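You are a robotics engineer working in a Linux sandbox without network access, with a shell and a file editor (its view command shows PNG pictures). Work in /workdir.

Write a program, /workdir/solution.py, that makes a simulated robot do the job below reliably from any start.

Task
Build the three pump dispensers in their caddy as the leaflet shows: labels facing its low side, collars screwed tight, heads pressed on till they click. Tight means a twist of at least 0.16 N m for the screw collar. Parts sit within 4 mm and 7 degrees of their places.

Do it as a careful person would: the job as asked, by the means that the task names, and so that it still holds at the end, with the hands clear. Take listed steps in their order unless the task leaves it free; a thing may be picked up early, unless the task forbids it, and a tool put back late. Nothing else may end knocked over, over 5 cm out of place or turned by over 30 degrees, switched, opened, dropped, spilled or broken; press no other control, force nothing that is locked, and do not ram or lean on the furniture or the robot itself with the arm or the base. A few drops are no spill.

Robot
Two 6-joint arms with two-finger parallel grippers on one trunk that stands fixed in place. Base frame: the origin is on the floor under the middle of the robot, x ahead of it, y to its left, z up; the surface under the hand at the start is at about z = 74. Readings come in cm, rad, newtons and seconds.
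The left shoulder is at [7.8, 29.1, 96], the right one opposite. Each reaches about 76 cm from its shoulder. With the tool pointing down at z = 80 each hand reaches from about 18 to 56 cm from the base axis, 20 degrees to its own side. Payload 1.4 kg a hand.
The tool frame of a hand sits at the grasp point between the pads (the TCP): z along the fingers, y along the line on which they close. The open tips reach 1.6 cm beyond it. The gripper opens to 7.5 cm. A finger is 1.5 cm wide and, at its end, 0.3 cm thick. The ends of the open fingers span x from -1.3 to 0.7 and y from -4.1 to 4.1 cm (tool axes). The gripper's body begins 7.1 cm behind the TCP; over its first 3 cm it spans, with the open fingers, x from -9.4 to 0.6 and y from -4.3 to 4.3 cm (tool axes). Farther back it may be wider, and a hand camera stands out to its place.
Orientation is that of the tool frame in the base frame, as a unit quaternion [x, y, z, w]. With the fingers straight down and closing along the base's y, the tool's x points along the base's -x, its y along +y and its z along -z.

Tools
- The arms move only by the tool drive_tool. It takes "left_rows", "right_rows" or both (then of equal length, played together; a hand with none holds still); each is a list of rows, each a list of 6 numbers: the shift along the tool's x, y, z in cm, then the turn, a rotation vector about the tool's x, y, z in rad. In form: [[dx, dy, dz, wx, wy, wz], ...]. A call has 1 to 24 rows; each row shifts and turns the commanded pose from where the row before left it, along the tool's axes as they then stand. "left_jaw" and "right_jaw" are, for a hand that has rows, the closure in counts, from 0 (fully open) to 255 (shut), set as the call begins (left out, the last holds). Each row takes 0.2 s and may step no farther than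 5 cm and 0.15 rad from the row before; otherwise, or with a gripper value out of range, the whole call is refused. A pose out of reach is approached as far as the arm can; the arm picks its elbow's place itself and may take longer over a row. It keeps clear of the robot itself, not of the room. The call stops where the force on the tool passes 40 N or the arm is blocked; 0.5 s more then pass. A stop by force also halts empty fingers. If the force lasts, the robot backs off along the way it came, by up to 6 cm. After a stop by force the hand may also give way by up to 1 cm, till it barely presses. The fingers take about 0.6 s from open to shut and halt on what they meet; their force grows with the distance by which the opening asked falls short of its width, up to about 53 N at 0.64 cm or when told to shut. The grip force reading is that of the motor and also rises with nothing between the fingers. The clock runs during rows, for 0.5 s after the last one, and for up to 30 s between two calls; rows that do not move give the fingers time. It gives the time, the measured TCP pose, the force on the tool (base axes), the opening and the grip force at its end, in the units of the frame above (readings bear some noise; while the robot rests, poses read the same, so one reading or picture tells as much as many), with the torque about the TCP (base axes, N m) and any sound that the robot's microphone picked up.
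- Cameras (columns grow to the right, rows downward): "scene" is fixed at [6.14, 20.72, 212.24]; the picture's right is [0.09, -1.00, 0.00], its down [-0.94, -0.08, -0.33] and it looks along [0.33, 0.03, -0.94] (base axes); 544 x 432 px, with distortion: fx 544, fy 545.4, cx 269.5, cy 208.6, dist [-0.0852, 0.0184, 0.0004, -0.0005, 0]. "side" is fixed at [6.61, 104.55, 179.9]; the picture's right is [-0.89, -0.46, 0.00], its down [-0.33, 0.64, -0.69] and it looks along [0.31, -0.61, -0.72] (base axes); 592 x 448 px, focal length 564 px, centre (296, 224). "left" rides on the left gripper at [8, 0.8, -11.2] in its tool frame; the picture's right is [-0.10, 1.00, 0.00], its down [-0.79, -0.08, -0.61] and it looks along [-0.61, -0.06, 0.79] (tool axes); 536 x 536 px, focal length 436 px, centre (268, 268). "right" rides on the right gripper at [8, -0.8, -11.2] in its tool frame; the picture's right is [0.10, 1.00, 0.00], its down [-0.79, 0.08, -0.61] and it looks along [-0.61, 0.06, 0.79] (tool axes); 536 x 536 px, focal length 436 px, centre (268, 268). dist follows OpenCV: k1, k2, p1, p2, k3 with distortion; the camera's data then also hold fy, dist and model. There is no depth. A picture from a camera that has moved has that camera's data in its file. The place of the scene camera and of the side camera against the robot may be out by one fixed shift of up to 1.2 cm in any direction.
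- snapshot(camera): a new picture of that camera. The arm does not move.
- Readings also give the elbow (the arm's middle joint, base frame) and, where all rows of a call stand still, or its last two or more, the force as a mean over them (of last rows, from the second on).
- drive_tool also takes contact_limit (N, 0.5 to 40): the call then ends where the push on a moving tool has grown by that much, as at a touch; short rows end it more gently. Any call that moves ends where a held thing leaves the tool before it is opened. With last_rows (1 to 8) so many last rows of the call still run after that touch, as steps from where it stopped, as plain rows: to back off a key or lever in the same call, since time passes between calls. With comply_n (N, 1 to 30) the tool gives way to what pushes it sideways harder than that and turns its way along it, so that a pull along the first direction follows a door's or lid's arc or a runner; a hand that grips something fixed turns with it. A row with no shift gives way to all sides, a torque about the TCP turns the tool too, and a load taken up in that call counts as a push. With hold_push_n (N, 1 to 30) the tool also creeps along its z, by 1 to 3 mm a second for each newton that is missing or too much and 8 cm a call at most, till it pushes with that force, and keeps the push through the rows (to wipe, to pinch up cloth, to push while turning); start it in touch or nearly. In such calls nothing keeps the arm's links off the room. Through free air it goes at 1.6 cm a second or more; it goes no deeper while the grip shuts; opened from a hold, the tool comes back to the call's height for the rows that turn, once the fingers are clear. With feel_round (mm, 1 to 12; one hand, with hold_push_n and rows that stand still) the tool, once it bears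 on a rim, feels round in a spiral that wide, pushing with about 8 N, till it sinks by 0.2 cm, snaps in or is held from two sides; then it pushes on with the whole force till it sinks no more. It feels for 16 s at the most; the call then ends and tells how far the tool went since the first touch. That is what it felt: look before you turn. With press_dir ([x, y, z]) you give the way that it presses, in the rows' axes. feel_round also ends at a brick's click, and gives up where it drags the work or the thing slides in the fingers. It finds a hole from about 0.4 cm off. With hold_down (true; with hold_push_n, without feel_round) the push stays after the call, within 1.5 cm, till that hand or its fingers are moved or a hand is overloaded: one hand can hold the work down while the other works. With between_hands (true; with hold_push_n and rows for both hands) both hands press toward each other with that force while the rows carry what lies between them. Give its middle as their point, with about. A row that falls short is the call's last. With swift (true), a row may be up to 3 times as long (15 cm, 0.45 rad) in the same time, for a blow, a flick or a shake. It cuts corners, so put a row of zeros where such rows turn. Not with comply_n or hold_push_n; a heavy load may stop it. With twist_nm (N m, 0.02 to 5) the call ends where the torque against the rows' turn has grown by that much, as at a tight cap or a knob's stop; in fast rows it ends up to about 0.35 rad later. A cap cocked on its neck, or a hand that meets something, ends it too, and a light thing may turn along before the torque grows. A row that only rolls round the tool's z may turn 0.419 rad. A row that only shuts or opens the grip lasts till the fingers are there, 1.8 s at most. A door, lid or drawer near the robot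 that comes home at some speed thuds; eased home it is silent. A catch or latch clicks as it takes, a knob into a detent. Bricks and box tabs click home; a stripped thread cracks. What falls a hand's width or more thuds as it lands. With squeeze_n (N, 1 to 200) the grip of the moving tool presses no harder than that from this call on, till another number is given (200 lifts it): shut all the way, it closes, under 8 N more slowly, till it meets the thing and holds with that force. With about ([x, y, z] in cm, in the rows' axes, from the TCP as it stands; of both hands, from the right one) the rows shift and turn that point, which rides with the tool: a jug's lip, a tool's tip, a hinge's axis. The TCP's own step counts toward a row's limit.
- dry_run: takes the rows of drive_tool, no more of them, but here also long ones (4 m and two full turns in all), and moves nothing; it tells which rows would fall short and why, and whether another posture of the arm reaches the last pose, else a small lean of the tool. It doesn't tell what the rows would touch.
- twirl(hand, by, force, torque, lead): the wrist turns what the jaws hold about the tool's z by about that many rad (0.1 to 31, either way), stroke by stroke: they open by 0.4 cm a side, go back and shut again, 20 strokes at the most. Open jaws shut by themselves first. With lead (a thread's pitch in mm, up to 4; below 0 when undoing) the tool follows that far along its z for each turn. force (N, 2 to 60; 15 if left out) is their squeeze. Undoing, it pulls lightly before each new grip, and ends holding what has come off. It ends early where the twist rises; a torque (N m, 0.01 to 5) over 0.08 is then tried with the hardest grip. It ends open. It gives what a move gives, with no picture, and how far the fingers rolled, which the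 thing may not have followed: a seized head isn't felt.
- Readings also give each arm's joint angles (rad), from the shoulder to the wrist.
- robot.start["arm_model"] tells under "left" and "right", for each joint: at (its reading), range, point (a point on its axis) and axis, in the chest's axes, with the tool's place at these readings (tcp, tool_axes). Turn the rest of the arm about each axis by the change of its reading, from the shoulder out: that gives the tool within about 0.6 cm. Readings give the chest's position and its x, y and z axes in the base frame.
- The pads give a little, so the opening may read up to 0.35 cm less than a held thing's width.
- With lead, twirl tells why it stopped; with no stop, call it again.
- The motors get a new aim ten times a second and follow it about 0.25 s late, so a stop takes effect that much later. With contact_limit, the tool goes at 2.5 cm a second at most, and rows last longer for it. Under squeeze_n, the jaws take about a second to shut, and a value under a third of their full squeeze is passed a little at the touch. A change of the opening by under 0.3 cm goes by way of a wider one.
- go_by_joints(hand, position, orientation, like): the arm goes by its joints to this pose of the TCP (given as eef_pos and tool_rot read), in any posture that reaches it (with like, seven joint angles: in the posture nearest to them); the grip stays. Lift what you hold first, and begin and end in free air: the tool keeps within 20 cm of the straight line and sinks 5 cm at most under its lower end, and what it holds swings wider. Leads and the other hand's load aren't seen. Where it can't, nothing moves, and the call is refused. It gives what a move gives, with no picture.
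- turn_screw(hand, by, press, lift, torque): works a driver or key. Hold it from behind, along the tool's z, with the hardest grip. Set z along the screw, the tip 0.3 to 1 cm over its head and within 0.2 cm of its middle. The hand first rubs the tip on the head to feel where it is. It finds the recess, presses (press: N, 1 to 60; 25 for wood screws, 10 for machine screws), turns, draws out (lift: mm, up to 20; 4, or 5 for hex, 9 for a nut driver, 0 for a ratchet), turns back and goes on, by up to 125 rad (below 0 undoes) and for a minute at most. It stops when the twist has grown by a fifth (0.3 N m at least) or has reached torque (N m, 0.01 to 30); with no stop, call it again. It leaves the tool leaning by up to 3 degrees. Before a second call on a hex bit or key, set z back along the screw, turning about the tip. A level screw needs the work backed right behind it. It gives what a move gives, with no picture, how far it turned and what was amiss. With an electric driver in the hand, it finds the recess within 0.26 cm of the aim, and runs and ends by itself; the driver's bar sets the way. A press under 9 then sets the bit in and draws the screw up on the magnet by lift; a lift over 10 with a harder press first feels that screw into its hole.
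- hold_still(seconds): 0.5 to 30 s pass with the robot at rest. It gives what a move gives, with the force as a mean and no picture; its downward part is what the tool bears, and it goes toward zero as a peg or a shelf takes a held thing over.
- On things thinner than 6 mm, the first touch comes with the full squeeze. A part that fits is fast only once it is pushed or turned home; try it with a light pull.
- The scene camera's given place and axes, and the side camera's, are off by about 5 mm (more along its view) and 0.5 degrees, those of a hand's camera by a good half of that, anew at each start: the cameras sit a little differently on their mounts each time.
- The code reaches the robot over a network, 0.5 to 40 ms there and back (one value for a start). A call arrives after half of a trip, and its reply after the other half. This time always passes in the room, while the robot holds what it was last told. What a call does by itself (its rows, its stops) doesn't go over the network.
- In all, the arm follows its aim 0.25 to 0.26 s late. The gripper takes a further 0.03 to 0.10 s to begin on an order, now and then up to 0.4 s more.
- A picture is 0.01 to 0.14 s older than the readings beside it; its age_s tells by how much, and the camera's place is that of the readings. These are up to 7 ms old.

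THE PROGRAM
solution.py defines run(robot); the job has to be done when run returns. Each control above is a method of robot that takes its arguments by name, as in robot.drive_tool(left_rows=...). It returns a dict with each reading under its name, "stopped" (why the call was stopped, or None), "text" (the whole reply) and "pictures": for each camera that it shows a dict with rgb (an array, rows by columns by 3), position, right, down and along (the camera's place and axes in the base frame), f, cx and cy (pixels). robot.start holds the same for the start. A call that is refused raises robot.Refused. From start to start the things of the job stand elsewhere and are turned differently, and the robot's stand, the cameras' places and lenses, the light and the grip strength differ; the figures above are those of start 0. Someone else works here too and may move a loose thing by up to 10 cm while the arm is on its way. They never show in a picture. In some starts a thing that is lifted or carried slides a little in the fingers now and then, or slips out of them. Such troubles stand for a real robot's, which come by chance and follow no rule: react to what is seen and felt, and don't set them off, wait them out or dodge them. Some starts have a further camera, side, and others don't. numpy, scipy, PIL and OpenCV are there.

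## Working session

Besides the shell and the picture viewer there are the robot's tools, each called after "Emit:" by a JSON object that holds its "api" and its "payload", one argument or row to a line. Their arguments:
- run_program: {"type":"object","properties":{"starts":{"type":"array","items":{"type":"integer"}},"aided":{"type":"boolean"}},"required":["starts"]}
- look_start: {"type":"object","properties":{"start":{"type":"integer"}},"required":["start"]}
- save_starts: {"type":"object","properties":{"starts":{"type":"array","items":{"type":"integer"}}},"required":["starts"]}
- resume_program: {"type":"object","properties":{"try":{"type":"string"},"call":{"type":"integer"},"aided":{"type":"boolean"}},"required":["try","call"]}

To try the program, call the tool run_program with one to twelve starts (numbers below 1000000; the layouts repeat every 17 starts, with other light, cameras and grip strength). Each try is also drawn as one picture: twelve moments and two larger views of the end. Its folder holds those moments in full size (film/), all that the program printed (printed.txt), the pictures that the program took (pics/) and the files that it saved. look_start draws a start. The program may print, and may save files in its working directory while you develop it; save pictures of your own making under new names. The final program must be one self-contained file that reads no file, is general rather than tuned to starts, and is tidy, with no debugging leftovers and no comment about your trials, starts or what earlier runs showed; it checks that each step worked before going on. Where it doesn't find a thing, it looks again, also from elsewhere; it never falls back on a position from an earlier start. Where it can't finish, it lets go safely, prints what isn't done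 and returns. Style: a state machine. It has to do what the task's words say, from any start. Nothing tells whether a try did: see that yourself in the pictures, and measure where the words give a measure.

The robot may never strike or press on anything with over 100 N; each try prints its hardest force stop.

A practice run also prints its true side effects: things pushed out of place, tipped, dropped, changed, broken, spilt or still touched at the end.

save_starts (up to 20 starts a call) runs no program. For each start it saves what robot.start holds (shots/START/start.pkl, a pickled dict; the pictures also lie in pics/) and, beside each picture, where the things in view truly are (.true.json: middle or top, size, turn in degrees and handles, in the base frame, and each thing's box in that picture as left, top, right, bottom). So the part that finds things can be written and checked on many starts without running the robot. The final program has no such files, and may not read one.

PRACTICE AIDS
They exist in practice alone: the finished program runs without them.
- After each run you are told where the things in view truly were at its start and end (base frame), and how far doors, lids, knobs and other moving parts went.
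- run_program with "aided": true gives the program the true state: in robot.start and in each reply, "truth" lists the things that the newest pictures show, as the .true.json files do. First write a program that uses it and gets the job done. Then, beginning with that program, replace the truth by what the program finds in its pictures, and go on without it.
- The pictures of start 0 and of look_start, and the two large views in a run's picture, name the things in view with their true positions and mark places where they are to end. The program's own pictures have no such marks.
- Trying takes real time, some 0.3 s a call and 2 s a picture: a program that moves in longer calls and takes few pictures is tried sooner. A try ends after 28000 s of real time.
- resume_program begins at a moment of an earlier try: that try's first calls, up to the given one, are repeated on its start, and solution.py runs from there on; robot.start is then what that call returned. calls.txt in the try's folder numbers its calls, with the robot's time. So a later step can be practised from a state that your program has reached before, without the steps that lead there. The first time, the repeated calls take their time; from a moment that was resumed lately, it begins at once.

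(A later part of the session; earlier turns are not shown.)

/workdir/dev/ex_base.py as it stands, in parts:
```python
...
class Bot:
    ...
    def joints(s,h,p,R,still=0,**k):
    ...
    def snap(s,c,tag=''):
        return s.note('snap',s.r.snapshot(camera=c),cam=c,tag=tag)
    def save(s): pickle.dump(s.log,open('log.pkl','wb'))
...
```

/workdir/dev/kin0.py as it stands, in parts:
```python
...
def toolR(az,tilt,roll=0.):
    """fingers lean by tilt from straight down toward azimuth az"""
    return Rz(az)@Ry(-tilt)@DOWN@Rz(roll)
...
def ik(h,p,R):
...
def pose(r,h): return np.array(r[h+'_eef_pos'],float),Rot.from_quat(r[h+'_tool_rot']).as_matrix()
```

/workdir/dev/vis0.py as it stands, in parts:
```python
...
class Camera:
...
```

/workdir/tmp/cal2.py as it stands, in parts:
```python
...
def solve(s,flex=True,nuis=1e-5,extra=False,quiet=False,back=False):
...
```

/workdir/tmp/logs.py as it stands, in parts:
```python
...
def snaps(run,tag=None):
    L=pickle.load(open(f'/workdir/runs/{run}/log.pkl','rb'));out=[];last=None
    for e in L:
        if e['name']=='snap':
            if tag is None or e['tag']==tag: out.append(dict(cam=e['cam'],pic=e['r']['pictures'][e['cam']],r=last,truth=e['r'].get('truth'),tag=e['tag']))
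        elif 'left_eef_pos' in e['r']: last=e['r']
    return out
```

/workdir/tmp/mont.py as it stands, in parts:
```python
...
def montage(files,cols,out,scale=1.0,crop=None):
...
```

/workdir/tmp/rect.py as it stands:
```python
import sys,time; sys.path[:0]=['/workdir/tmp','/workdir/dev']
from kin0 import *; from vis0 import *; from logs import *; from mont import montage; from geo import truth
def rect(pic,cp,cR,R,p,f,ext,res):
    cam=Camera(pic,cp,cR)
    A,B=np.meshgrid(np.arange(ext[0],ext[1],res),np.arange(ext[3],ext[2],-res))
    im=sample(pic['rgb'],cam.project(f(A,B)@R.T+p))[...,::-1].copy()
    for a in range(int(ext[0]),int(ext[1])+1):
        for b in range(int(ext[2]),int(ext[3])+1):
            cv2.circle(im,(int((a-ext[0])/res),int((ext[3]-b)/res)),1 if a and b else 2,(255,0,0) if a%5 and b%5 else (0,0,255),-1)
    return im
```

View /workdir/tmp/m1.png

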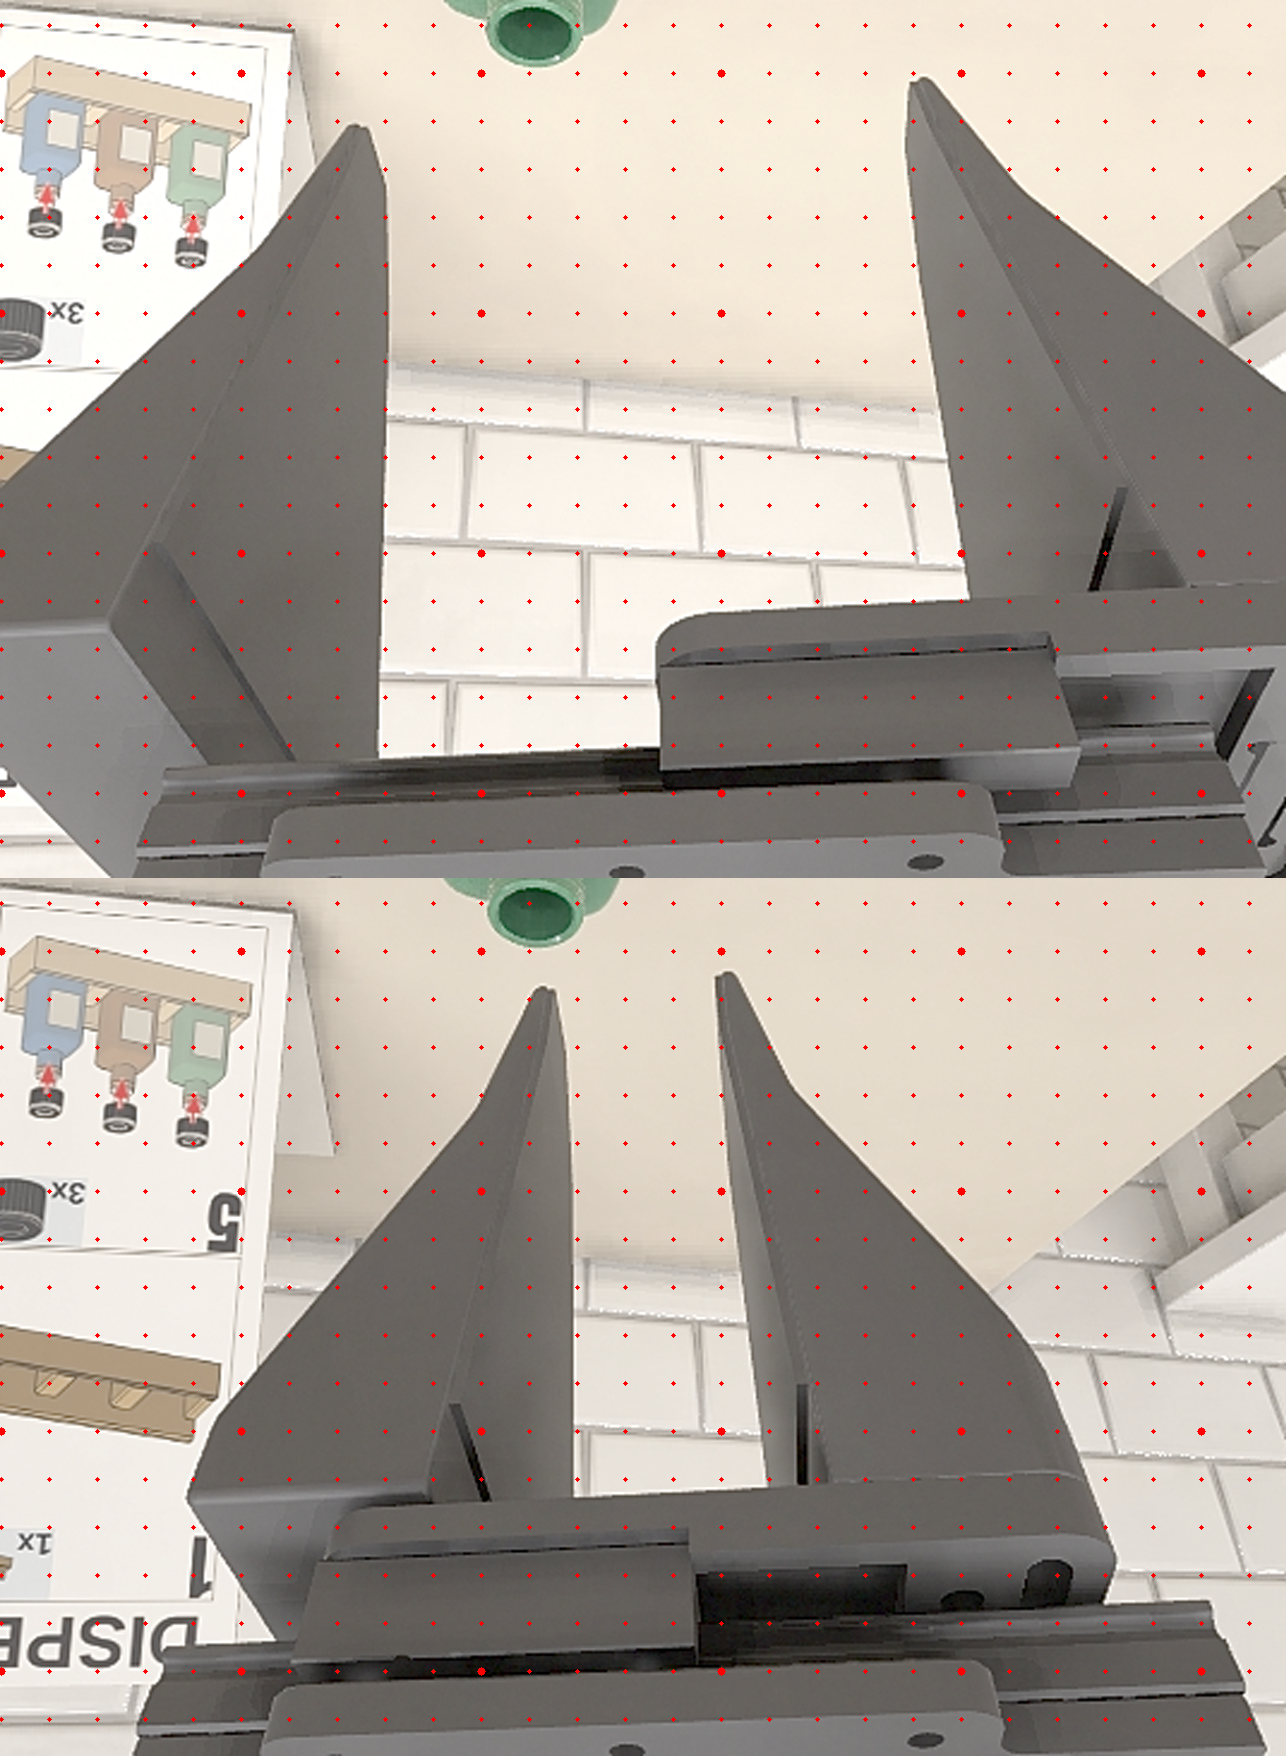

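```bash
cd /workdir; python3 - <<'E'
import sys; sys.path[:0]=['tmp']
from rect import *
np.set_printoptions(precision=2,suppress=True)
S=snaps('004_start2','jaw');e=S[10];p,R=pose(e['r'],'left');c=Camera(e['pic']);cp=R.T@(c.p-p)+[-.08,.09,.08];cR=R.T@c.R
def ray(x,y): return cR@np.array([(x/2.4-268)/436,(y/2.4+170-268)/436,1])
def tri(obs):
    A=np.zeros((3,3));b=np.zeros(3)
    for (x,y),sg,op in obs:
        d=ray(x,y if op>7 else y-878);d/=np.linalg.norm(d);M=np.diag([1,sg,1]);o=M@(cp-[0,sg*op/2,0]);d=M@d
        P=np.eye(3)-np.outer(d,d);A+=P;b+=P@o
    return np.linalg.solve(A,b)
print('tip',tri([((357,126),-1,7.5),((920,79),1,7.5),((543,988),-1,2.19),((726,972),1,2.19)]))
print('farbend',tri([((386,185),-1,7.5),((906,142),1,7.5),((566,1050),-1,2.19)]))
print('outerbend',tri([((268,247),-1,7.5),((1025,192),1,7.5),((482,1100),-1,2.19),((793,1087),1,2.19)]))
print('outerbend2',tri([((217,1420),-1,2.19),((1030,1345),1,2.19)]))
print('corner',tri([((188,1497),-1,2.19),((1085,1475),1,2.19)]))
print('near bottom',tri([((108,622),-1,7.5),((430,1495),-1,2.19)]))
print('step',tri([((158,545),-1,7.5),((457,1405),-1,2.19),((1122,488),1,7.5),((803,1385),1,2.19)]))
for x,y in((378,757),(383,470)): d=ray(x,y);print('far edge',cp+d*(-3.75-cp[1])/d[1])
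for x,y in((968,600),(935,380)): d=ray(x,y);print('far edge',cp+d*(3.75-cp[1])/d[1])
print('slider',tri([((660,660),1,7.5),((325,1555),1,2.19)]),tri([((1050,635),1,7.5),((688,1530),1,2.19)]))
E
cat > dev/ex3.py <<'E'
def run(robot):
    b=Bot(robot)
    try:
        b.joints('left',(36,30,100),toolR(0,.0));b.joints('right',(34,-22,108),toolR(.2,0,0))
        for roll in (-1.2,):
            b.joints('right',(34,-12,108),toolR(math.pi/2,.6,0));b.snap('right')
        for az in (0,math.pi/2,-math.pi/2):
            b.joints('left',(36,28,100),toolR(az,0),still=2);b.snap('right');b.snap('side');b.snap('scene')
        b.joints('right',(30,-25,100),toolR(0,0))
        b.joints('left',(50,30,98),toolR(0,math.pi/2),still=2);b.snap('side');b.snap('scene')
    finally: b.save()
E
cat dev/kin0.py dev/ex_base.py dev/ex3.py > solution.py; python3 - <<'E'
import sys; sys.path[:0]=['/workdir/dev']
from kin0 import *
print(ik('right',np.array((34,-12,108.)),toolR(math.pi/2,.6,0)),ik('left',np.array((36,28,100.)),toolR(1.57,0)),ik('right',np.array((34,-22,108.)),toolR(.2,0,0)))
E
```

```text
tip [0.28 0.3  1.88]
farbend [-0.49  0.01  1.41]
outerbend [ 0.2   0.93 -0.81]
outerbend2 [ 0.71  2.43 -5.61]
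corner [ 0.05  2.75 -6.18]
near bottom [ 0.76  0.35 -6.55]
step [ 0.37  0.5  -5.48]
far edge [-5.19 -3.75 -4.74]
far edge [-3.11 -3.75 -1.76]
far edge [-3.41  3.75 -4.09]
far edge [-1.98  3.75 -1.85]
slider [ 0.45 -3.4  -6.9 ] [ 0.74 -0.51 -7.03]
[ 0.41181614  0.11740045  1.32255331  1.43434924  1.02694469 -1.08403931] [-0.07982066  0.11162088  1.6273571   1.40261467  1.57079633  1.49017934] None
```

```bash
cd /workdir; cat > dev/ex3.py <<'E'
def run(robot):
    b=Bot(robot)
    try:
        b.joints('left',(36,36,94),toolR(0,.0))
        b.joints('right',(34,-8,100),toolR(math.pi/2,.75,0))
        for az in (0,math.pi/2,-math.pi/2):
            b.joints('left',(36,36,94),toolR(az,0),still=2);b.snap('right');b.snap('side');b.snap('scene')
        b.joints('left',(50,36,98),toolR(0,math.pi/2),still=2);b.snap('right');b.snap('side');b.snap('scene')
    finally: b.save()
E
cat dev/kin0.py dev/ex_base.py dev/ex3.py > solution.py
```

```text
(no output)
```

Emit:
{"api": "run_program", "payload": {
  "starts": [19]
}}

```text
start 19: the program ran to its end; ended at 20 s after 19 calls; force stops 0; side effects: none; picture: runs/005_start19/film.png
truly, at the start (base frame, cm): caddy middle [51.1, 9.0, 77.1], turned -89.0 degrees; green bottle middle [50.0, 39.4, 80.1], turned -93.0 degrees; neck seal middle [55.8, 44.1, 74.6], turned -18.0 degrees; pump middle [55.0, -12.0, 82.4], turned -90.0 degrees; brown bottle middle [31.0, 48.4, 80.1], turned 78.0 degrees; neck seal middle [32.8, -10.7, 74.6], turned -19.0 degrees; pump middle [55.0, -18.0, 82.4], turned -90.0 degrees; blue bottle middle [29.5, 36.6, 80.1], turned -24.0 degrees; neck seal middle [32.1, 14.3, 74.6], turned 61.0 degrees; pump middle [55.0, -24.0, 82.4], turned -90.0 degrees; screw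 collar middle [36.6, 8.8, 75.1], turned -125.0 degrees; pump head middle [39.2, 23.0, 75.1], turned 79.0 degrees; screw collar middle [59.4, 1.4, 75.1], turned -138.0 degrees; pump head middle [25.3, 13.3, 75.1], turned -179.0 degrees; screw collar middle [41.5, -3.1, 75.1], turned -123.0 degrees; pump head middle [42.4, -13.1, 75.1], turned -85.0 degrees
truly, at the end (base frame, cm): caddy middle [51.1, 9.0, 77.1], turned -89.0 degrees; green bottle middle [50.0, 39.4, 80.1], turned -93.0 degrees; neck seal middle [55.8, 44.1, 74.6], turned -18.0 degrees; pump middle [55.0, -12.0, 82.4], turned -90.0 degrees; brown bottle middle [31.0, 48.4, 80.1], turned 78.0 degrees; neck seal middle [32.8, -10.7, 74.6], turned -19.0 degrees; pump middle [55.0, -18.0, 82.4], turned -90.0 degrees; blue bottle middle [29.5, 36.6, 80.1], turned -24.0 degrees; neck seal middle [32.1, 14.3, 74.6], turned 61.0 degrees; pump middle [55.0, -24.0, 82.4], turned -90.0 degrees; screw collar middle [36.6, 8.8, 75.1], turned -125.0 degrees; pump head middle [39.2, 23.0, 75.1], turned 79.0 degrees; screw collar middle [59.4, 1.4, 75.1], turned -138.0 degrees; pump head middle [25.3, 13.3, 75.1], turned -179.0 degrees; screw collar middle [41.5, -3.1, 75.1], turned -123.0 degrees; pump head middle [42.4, -13.1, 75.1], turned -85.0 degrees
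```

```bash
cd /workdir; python3 - <<'E'
import sys; sys.path[:0]=['tmp']
from rect import *
S=snaps('005_start19');out=[]
for e in S:
    if e['cam']!='right' and not(e is S[-1] or e is S[-2]): continue
    p,R=pose(e['r'],'left');c=Camera(e['pic']);v=R.T@(c.p-p);print(e['cam'],v)
    k=0 if abs(v[1])>abs(v[0]) else 1
    f=(lambda A,B:np.stack([A-4.4,A*0,-B],-1)) if k==0 else (lambda A,B:np.stack([A*0-4.4,A,-B],-1))
    im=rect(e['pic'],c.p,c.R,R,p,f,(-16,18,-4,32),.065);out.append((255*(im/255.)**.7).astype(np.uint8))
montage(out,3,'tmp/m1.png')
E
```

```text
right [  0.27390908 -57.65763673  -8.525544  ]
right [57.63115105  0.19844475 -9.01063526]
right [-57.79133591  -2.56377121  -9.15955626]
right [ -5.31009106 -57.46005074 -15.75779495]
side [ -87.01495932 -100.03756684   25.11430221]
scene [-79.03569926 -18.23225764 -33.55920625]
```

View /workdir/tmp/m1.png

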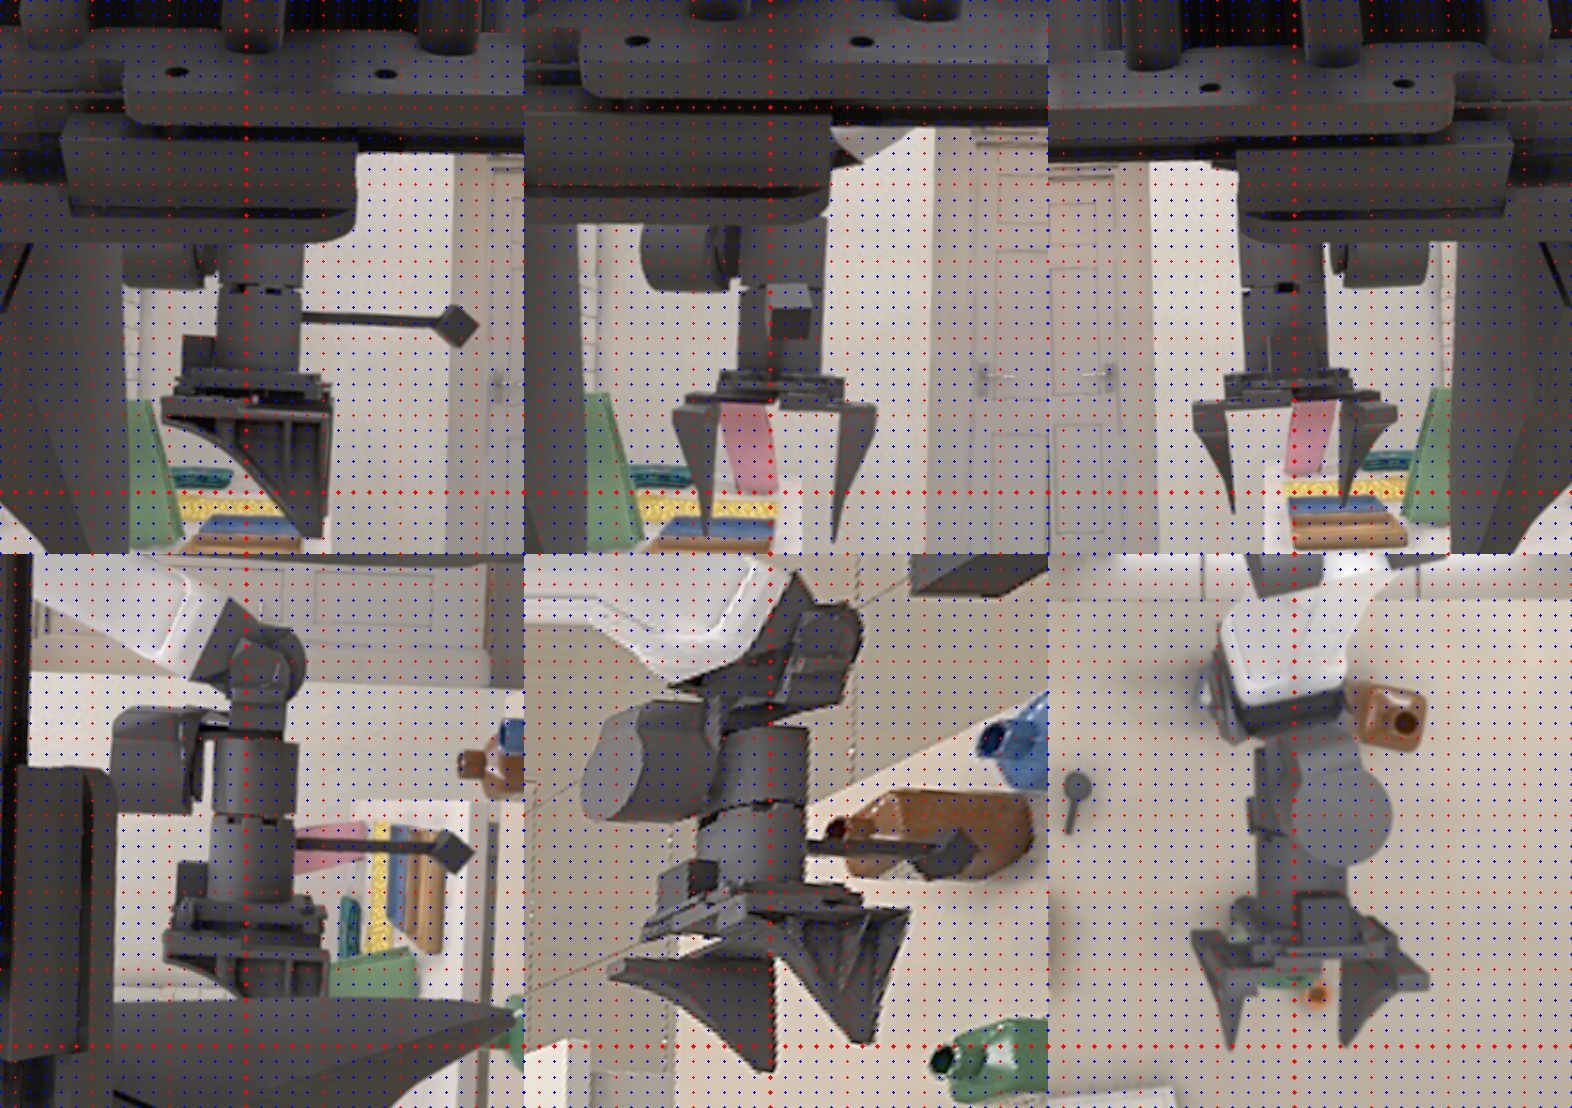

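```bash
cd /workdir; ls -la . dev tmp runs; cat dev/kin0.py dev/ex_base.py
```

```text
.:
total 40
drwxr-xr-x  8 agent agent 4096 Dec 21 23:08 .
drwxr-xr-x 22 root  root  4096 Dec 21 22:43 ..
drwxr-xr-x  2 agent agent 4096 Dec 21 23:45 dev
drwxr-xr-x  2 agent agent 4096 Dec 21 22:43 pics
drwxr-xr-x  8 agent agent 4096 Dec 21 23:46 runs
drwxr-xr-x 19 agent agent 4096 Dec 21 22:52 shots
-rw-r--r--  1 agent agent 4743 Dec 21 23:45 solution.py
drwxr-xr-x  3 agent agent 4096 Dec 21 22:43 start0
drwxr-xr-x  2 agent agent 4096 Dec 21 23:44 tmp

dev:
total 36
drwxr-xr-x 2 agent agent 4096 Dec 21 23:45 .
drwxr-xr-x 8 agent agent 4096 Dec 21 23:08 ..
-rw-r--r-- 1 agent agent 2044 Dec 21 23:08 ex1.py
-rw-r--r-- 1 agent agent 1846 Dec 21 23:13 ex2.py
-rw-r--r-- 1 agent agent  434 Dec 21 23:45 ex3.py
-rw-r--r-- 1 agent agent 2442 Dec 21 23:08 ex_base.py
-rw-r--r-- 1 agent agent 1867 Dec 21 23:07 kin0.py
-rw-r--r-- 1 agent agent 5240 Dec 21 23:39 vis0.py

runs:
total 32
drwxr-xr-x 8 agent agent 4096 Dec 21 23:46 .
drwxr-xr-x 8 agent agent 4096 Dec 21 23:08 ..
drwxr-xr-x 3 agent agent 4096 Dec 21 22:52 002_start1
drwxr-xr-x 4 agent agent 4096 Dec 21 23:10 003_start0
drwxr-xr-x 4 agent agent 4096 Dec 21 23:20 004_start11
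drwxr-xr-x 4 agent agent 4096 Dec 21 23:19 004_start12
drwxr-xr-x 4 agent agent 4096 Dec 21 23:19 004_start2
drwxr-xr-x 4 agent agent 4096 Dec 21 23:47 005_start19

tmp:
total 210800
drwxr-xr-x 2 agent agent      4096 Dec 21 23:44 .
drwxr-xr-x 8 agent agent      4096 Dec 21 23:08 ..
-rw-r--r-- 1 agent agent      2717 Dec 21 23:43 arm1.py
-rw-r--r-- 1 agent agent      2566 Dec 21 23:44 arm2.py
-rw-r--r-- 1 agent agent   2521100 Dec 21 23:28 c11.png
-rw-r--r-- 1 agent agent   2431520 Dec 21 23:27 c12.png
-rw-r--r-- 1 agent agent   2537781 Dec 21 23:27 c2.png
-rw-r--r-- 1 agent agent      3974 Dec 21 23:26 cal1.py
-rw-r--r-- 1 agent agent   1535834 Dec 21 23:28 cal11.pkl
-rw-r--r-- 1 agent agent   1876791 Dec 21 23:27 cal12.pkl
-rw-r--r-- 1 agent agent   1571344 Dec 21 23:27 cal2.pkl
-rw-r--r-- 1 agent agent      3175 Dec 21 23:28 cal2.py
-rw-r--r-- 1 agent agent       424 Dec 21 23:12 crop.py
-rw-r--r-- 1 agent agent 196609638 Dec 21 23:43 dims.pkl
-rw-r--r-- 1 agent agent      7508 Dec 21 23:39 dims.py
-rw-r--r-- 1 agent agent      3079 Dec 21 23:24 errfit.py
-rw-r--r-- 1 agent agent       737 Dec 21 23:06 geo.py
-rw-r--r-- 1 agent agent   1048710 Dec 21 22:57 leaf0.png
-rw-r--r-- 1 agent agent       396 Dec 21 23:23 logs.py
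-rw-r--r-- 1 agent agent   1928130 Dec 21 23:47 m1.png
-rw-r--r-- 1 agent agent   1289213 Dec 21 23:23 m2.png
-rw-r--r-- 1 agent agent   1452279 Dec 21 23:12 m3.png
-rw-r--r-- 1 agent agent       730 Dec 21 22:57 mont.py
-rw-r--r-- 1 agent agent       624 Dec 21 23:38 rect.py
-rw-r--r-- 1 agent agent    975313 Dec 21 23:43 views.pkl
import numpy as np, math, pickle
from scipy.spatial.transform import Rotation as Rot
def rv(v): return Rot.from_rotvec(v).as_matrix()
def vr(R): return Rot.from_matrix(R).as_rotvec()
def Rz(a): c,s=math.cos(a),math.sin(a); return np.array([[c,-s,0],[s,c,0],[0,0,1.]])
def Ry(a): c,s=math.cos(a),math.sin(a); return np.array([[c,0,s],[0,1,0],[-s,0,c]])
def Rx(a): c,s=math.cos(a),math.sin(a); return np.array([[1,0,0],[0,c,-s],[0,s,c]])
DOWN=np.diag([-1.,1,-1])
def toolR(az,tilt,roll=0.):
    """fingers lean by tilt from straight down toward azimuth az"""
    return Rz(az)@Ry(-tilt)@DOWN@Rz(roll)
SG={'left':-1,'right':1}
BASE={'left':np.array([6.,30,96]),'right':np.array([6.,-30,96])}
L1,L2,L2o,L3,L4,OX=26.4,24.5,6.0,7.4,16.65,4.4
LO=np.array([-2.583,-1.535,0.035,-1.535,0.035,-2.059]);HI=np.array([3.019,2.059,3.054,1.535,3.106,2.059])
def fk(h,q):
    s=SG[h]
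    R=Rz(s*q[0]);p=BASE[h]+R@[2,0,0]
    R=R@Ry(q[1]);p=p+R@[0,0,L1]
    R=R@Ry(q[2]);p=p+R@[-L2o,0,L2]
    R=R@Ry(q[3]);p=p+R@[0,0,L3]
    R=R@Rx(s*(q[4]-math.pi/2))
    R=R@Rz(s*q[5]);p=p+R@[OX,0,L4]
    return p,R
def ik(h,p,R):
    s=SG[h]
    W=p-R@[OX,0,L4]-BASE[h]
    az=math.atan2(W[1],W[0]);Q=Rz(-az)@R
    z=Q[:,2];ph=math.atan2(z[0],z[2])
    if ph<0: ph+=2*math.pi
    M=Ry(-ph)@Q
    a=math.atan2(-M[1,2],M[2,2]);M=Rx(-a)@M;b=math.atan2(M[1,0],M[0,0])
    r=math.hypot(W[0],W[1])-2-L3*math.sin(ph);zz=W[2]-L3*math.cos(ph)
    F=math.hypot(L2,L2o);c=(r*r+zz*zz-L1*L1-F*F)/(2*L1*F)
    if abs(c)>1: return None
    e=math.acos(c);q2=math.atan2(r,zz)-math.atan2(F*math.sin(e),L1+F*c);q3=e+math.atan2(L2o,L2)
    q=np.array([s*az,q2,q3,ph-q2-q3,s*a+math.pi/2,s*b])
    return q if np.all(q>LO) and np.all(q<HI) else None
def q6(r,h): q=r[h+'_joint angles'];return np.array(q[:2]+q[3:],float)
def pose(r,h): return np.array(r[h+'_eef_pos'],float),Rot.from_quat(r[h+'_tool_rot']).as_matrix()
import time
np.set_printoptions(precision=3,suppress=True)
class Bot:
    def __init__(s,robot):
        s.r=robot;s.last=robot.start;s.cmd={h:pose(s.last,h) for h in SG};s.log=[];s.n=0
    def note(s,name,r,**k):
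        s.n+=1
        s.last=r if 'left_eef_pos' in r else s.last
        s.log.append(dict(name=name,r=r,cmd={h:(s.cmd[h][0].copy(),s.cmd[h][1].copy()) for h in SG},**k))
        return r
    def rows(s,h,poses):
        p,R=s.cmd[h];out=[]
        for P,Q in poses:
            out.append([*map(float,R.T@(P-p)),*map(float,vr(R.T@Q))]);p,R=P,Q
        return out
    def play(s,h,poses,jaw=None,**k):
        for i in range(0,len(poses),24):
            a={h+'_rows':s.rows(h,poses[i:i+24])}
            if jaw is not None:a[h+'_jaw']=jaw
            r=s.r.drive_tool(**a,**k);s.cmd[h]=poses[i:i+24][-1];s.note('drive',r,h=h)
            if r['stopped']:
                print('STOP',r['stopped']);s.cmd[h]=pose(r,h);break
        return r
    def line(s,h,p,R=None,step=3.,astep=.12,still=0,**k):
        p0,R0=s.cmd[h];R=R0 if R is None else R;p=np.array(p,float);w=vr(R0.T@R)
        n=max(1,math.ceil(max(np.linalg.norm(p-p0)/step,np.linalg.norm(w)/astep)))
        return s.play(h,[(p0+(p-p0)*i/n,R0@rv(w*i/n)) for i in range(1,n+1)]+[(p,R)]*still,**k)
    def joints(s,h,p,R,still=0,**k):
        q0=ik(h,*s.cmd[h]);q1=ik(h,np.array(p,float),R)
        if q1 is None: print('NO IK',h,p);return
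        if q0 is None:q0=q6(s.last,h)
        n=1
        while True:
            P=[s.cmd[h]]+[fk(h,q0+(q1-q0)*i/n) for i in range(1,n+1)]
            if all(np.linalg.norm(a[0]-b[0])<4 and np.linalg.norm(vr(a[1].T@b[1]))<.14 for a,b in zip(P,P[1:])) or n>100:break
            n+=1
        return s.play(h,P[1:]+P[-1:]*still,**k)
    def err(s,h,tag=''):
        p,R=pose(s.last,h);P,Q=s.cmd[h]
        print(tag,h,'t',s.last['t'],'p',p,'dp',p-P,'dR',np.degrees(vr(R@Q.T)),'F',s.last[h+'_force'],'open',s.last[h+'_opening'],s.last[h+'_grip_force'])
    def snap(s,c,tag=''):
        return s.note('snap',s.r.snapshot(camera=c),cam=c,tag=tag)
    def save(s): pickle.dump(s.log,open('log.pkl','wb'))
CAMP={'left':np.array([8,.8,-11.2]),'right':np.array([8,-.8,-11.2])}
CAMZ={'left':np.array([-.61,-.06,.79]),'right':np.array([-.61,.06,.79])}
def viewpose(h,T,d,tilt,roll=0,az=None):
    T=np.array(T,float)
    if az is None: az=math.atan2(*(T-BASE[h])[[1,0]])
    R=toolR(az,tilt,roll)
    return T-R@(CAMP[h]+CAMZ[h]*d),R
```

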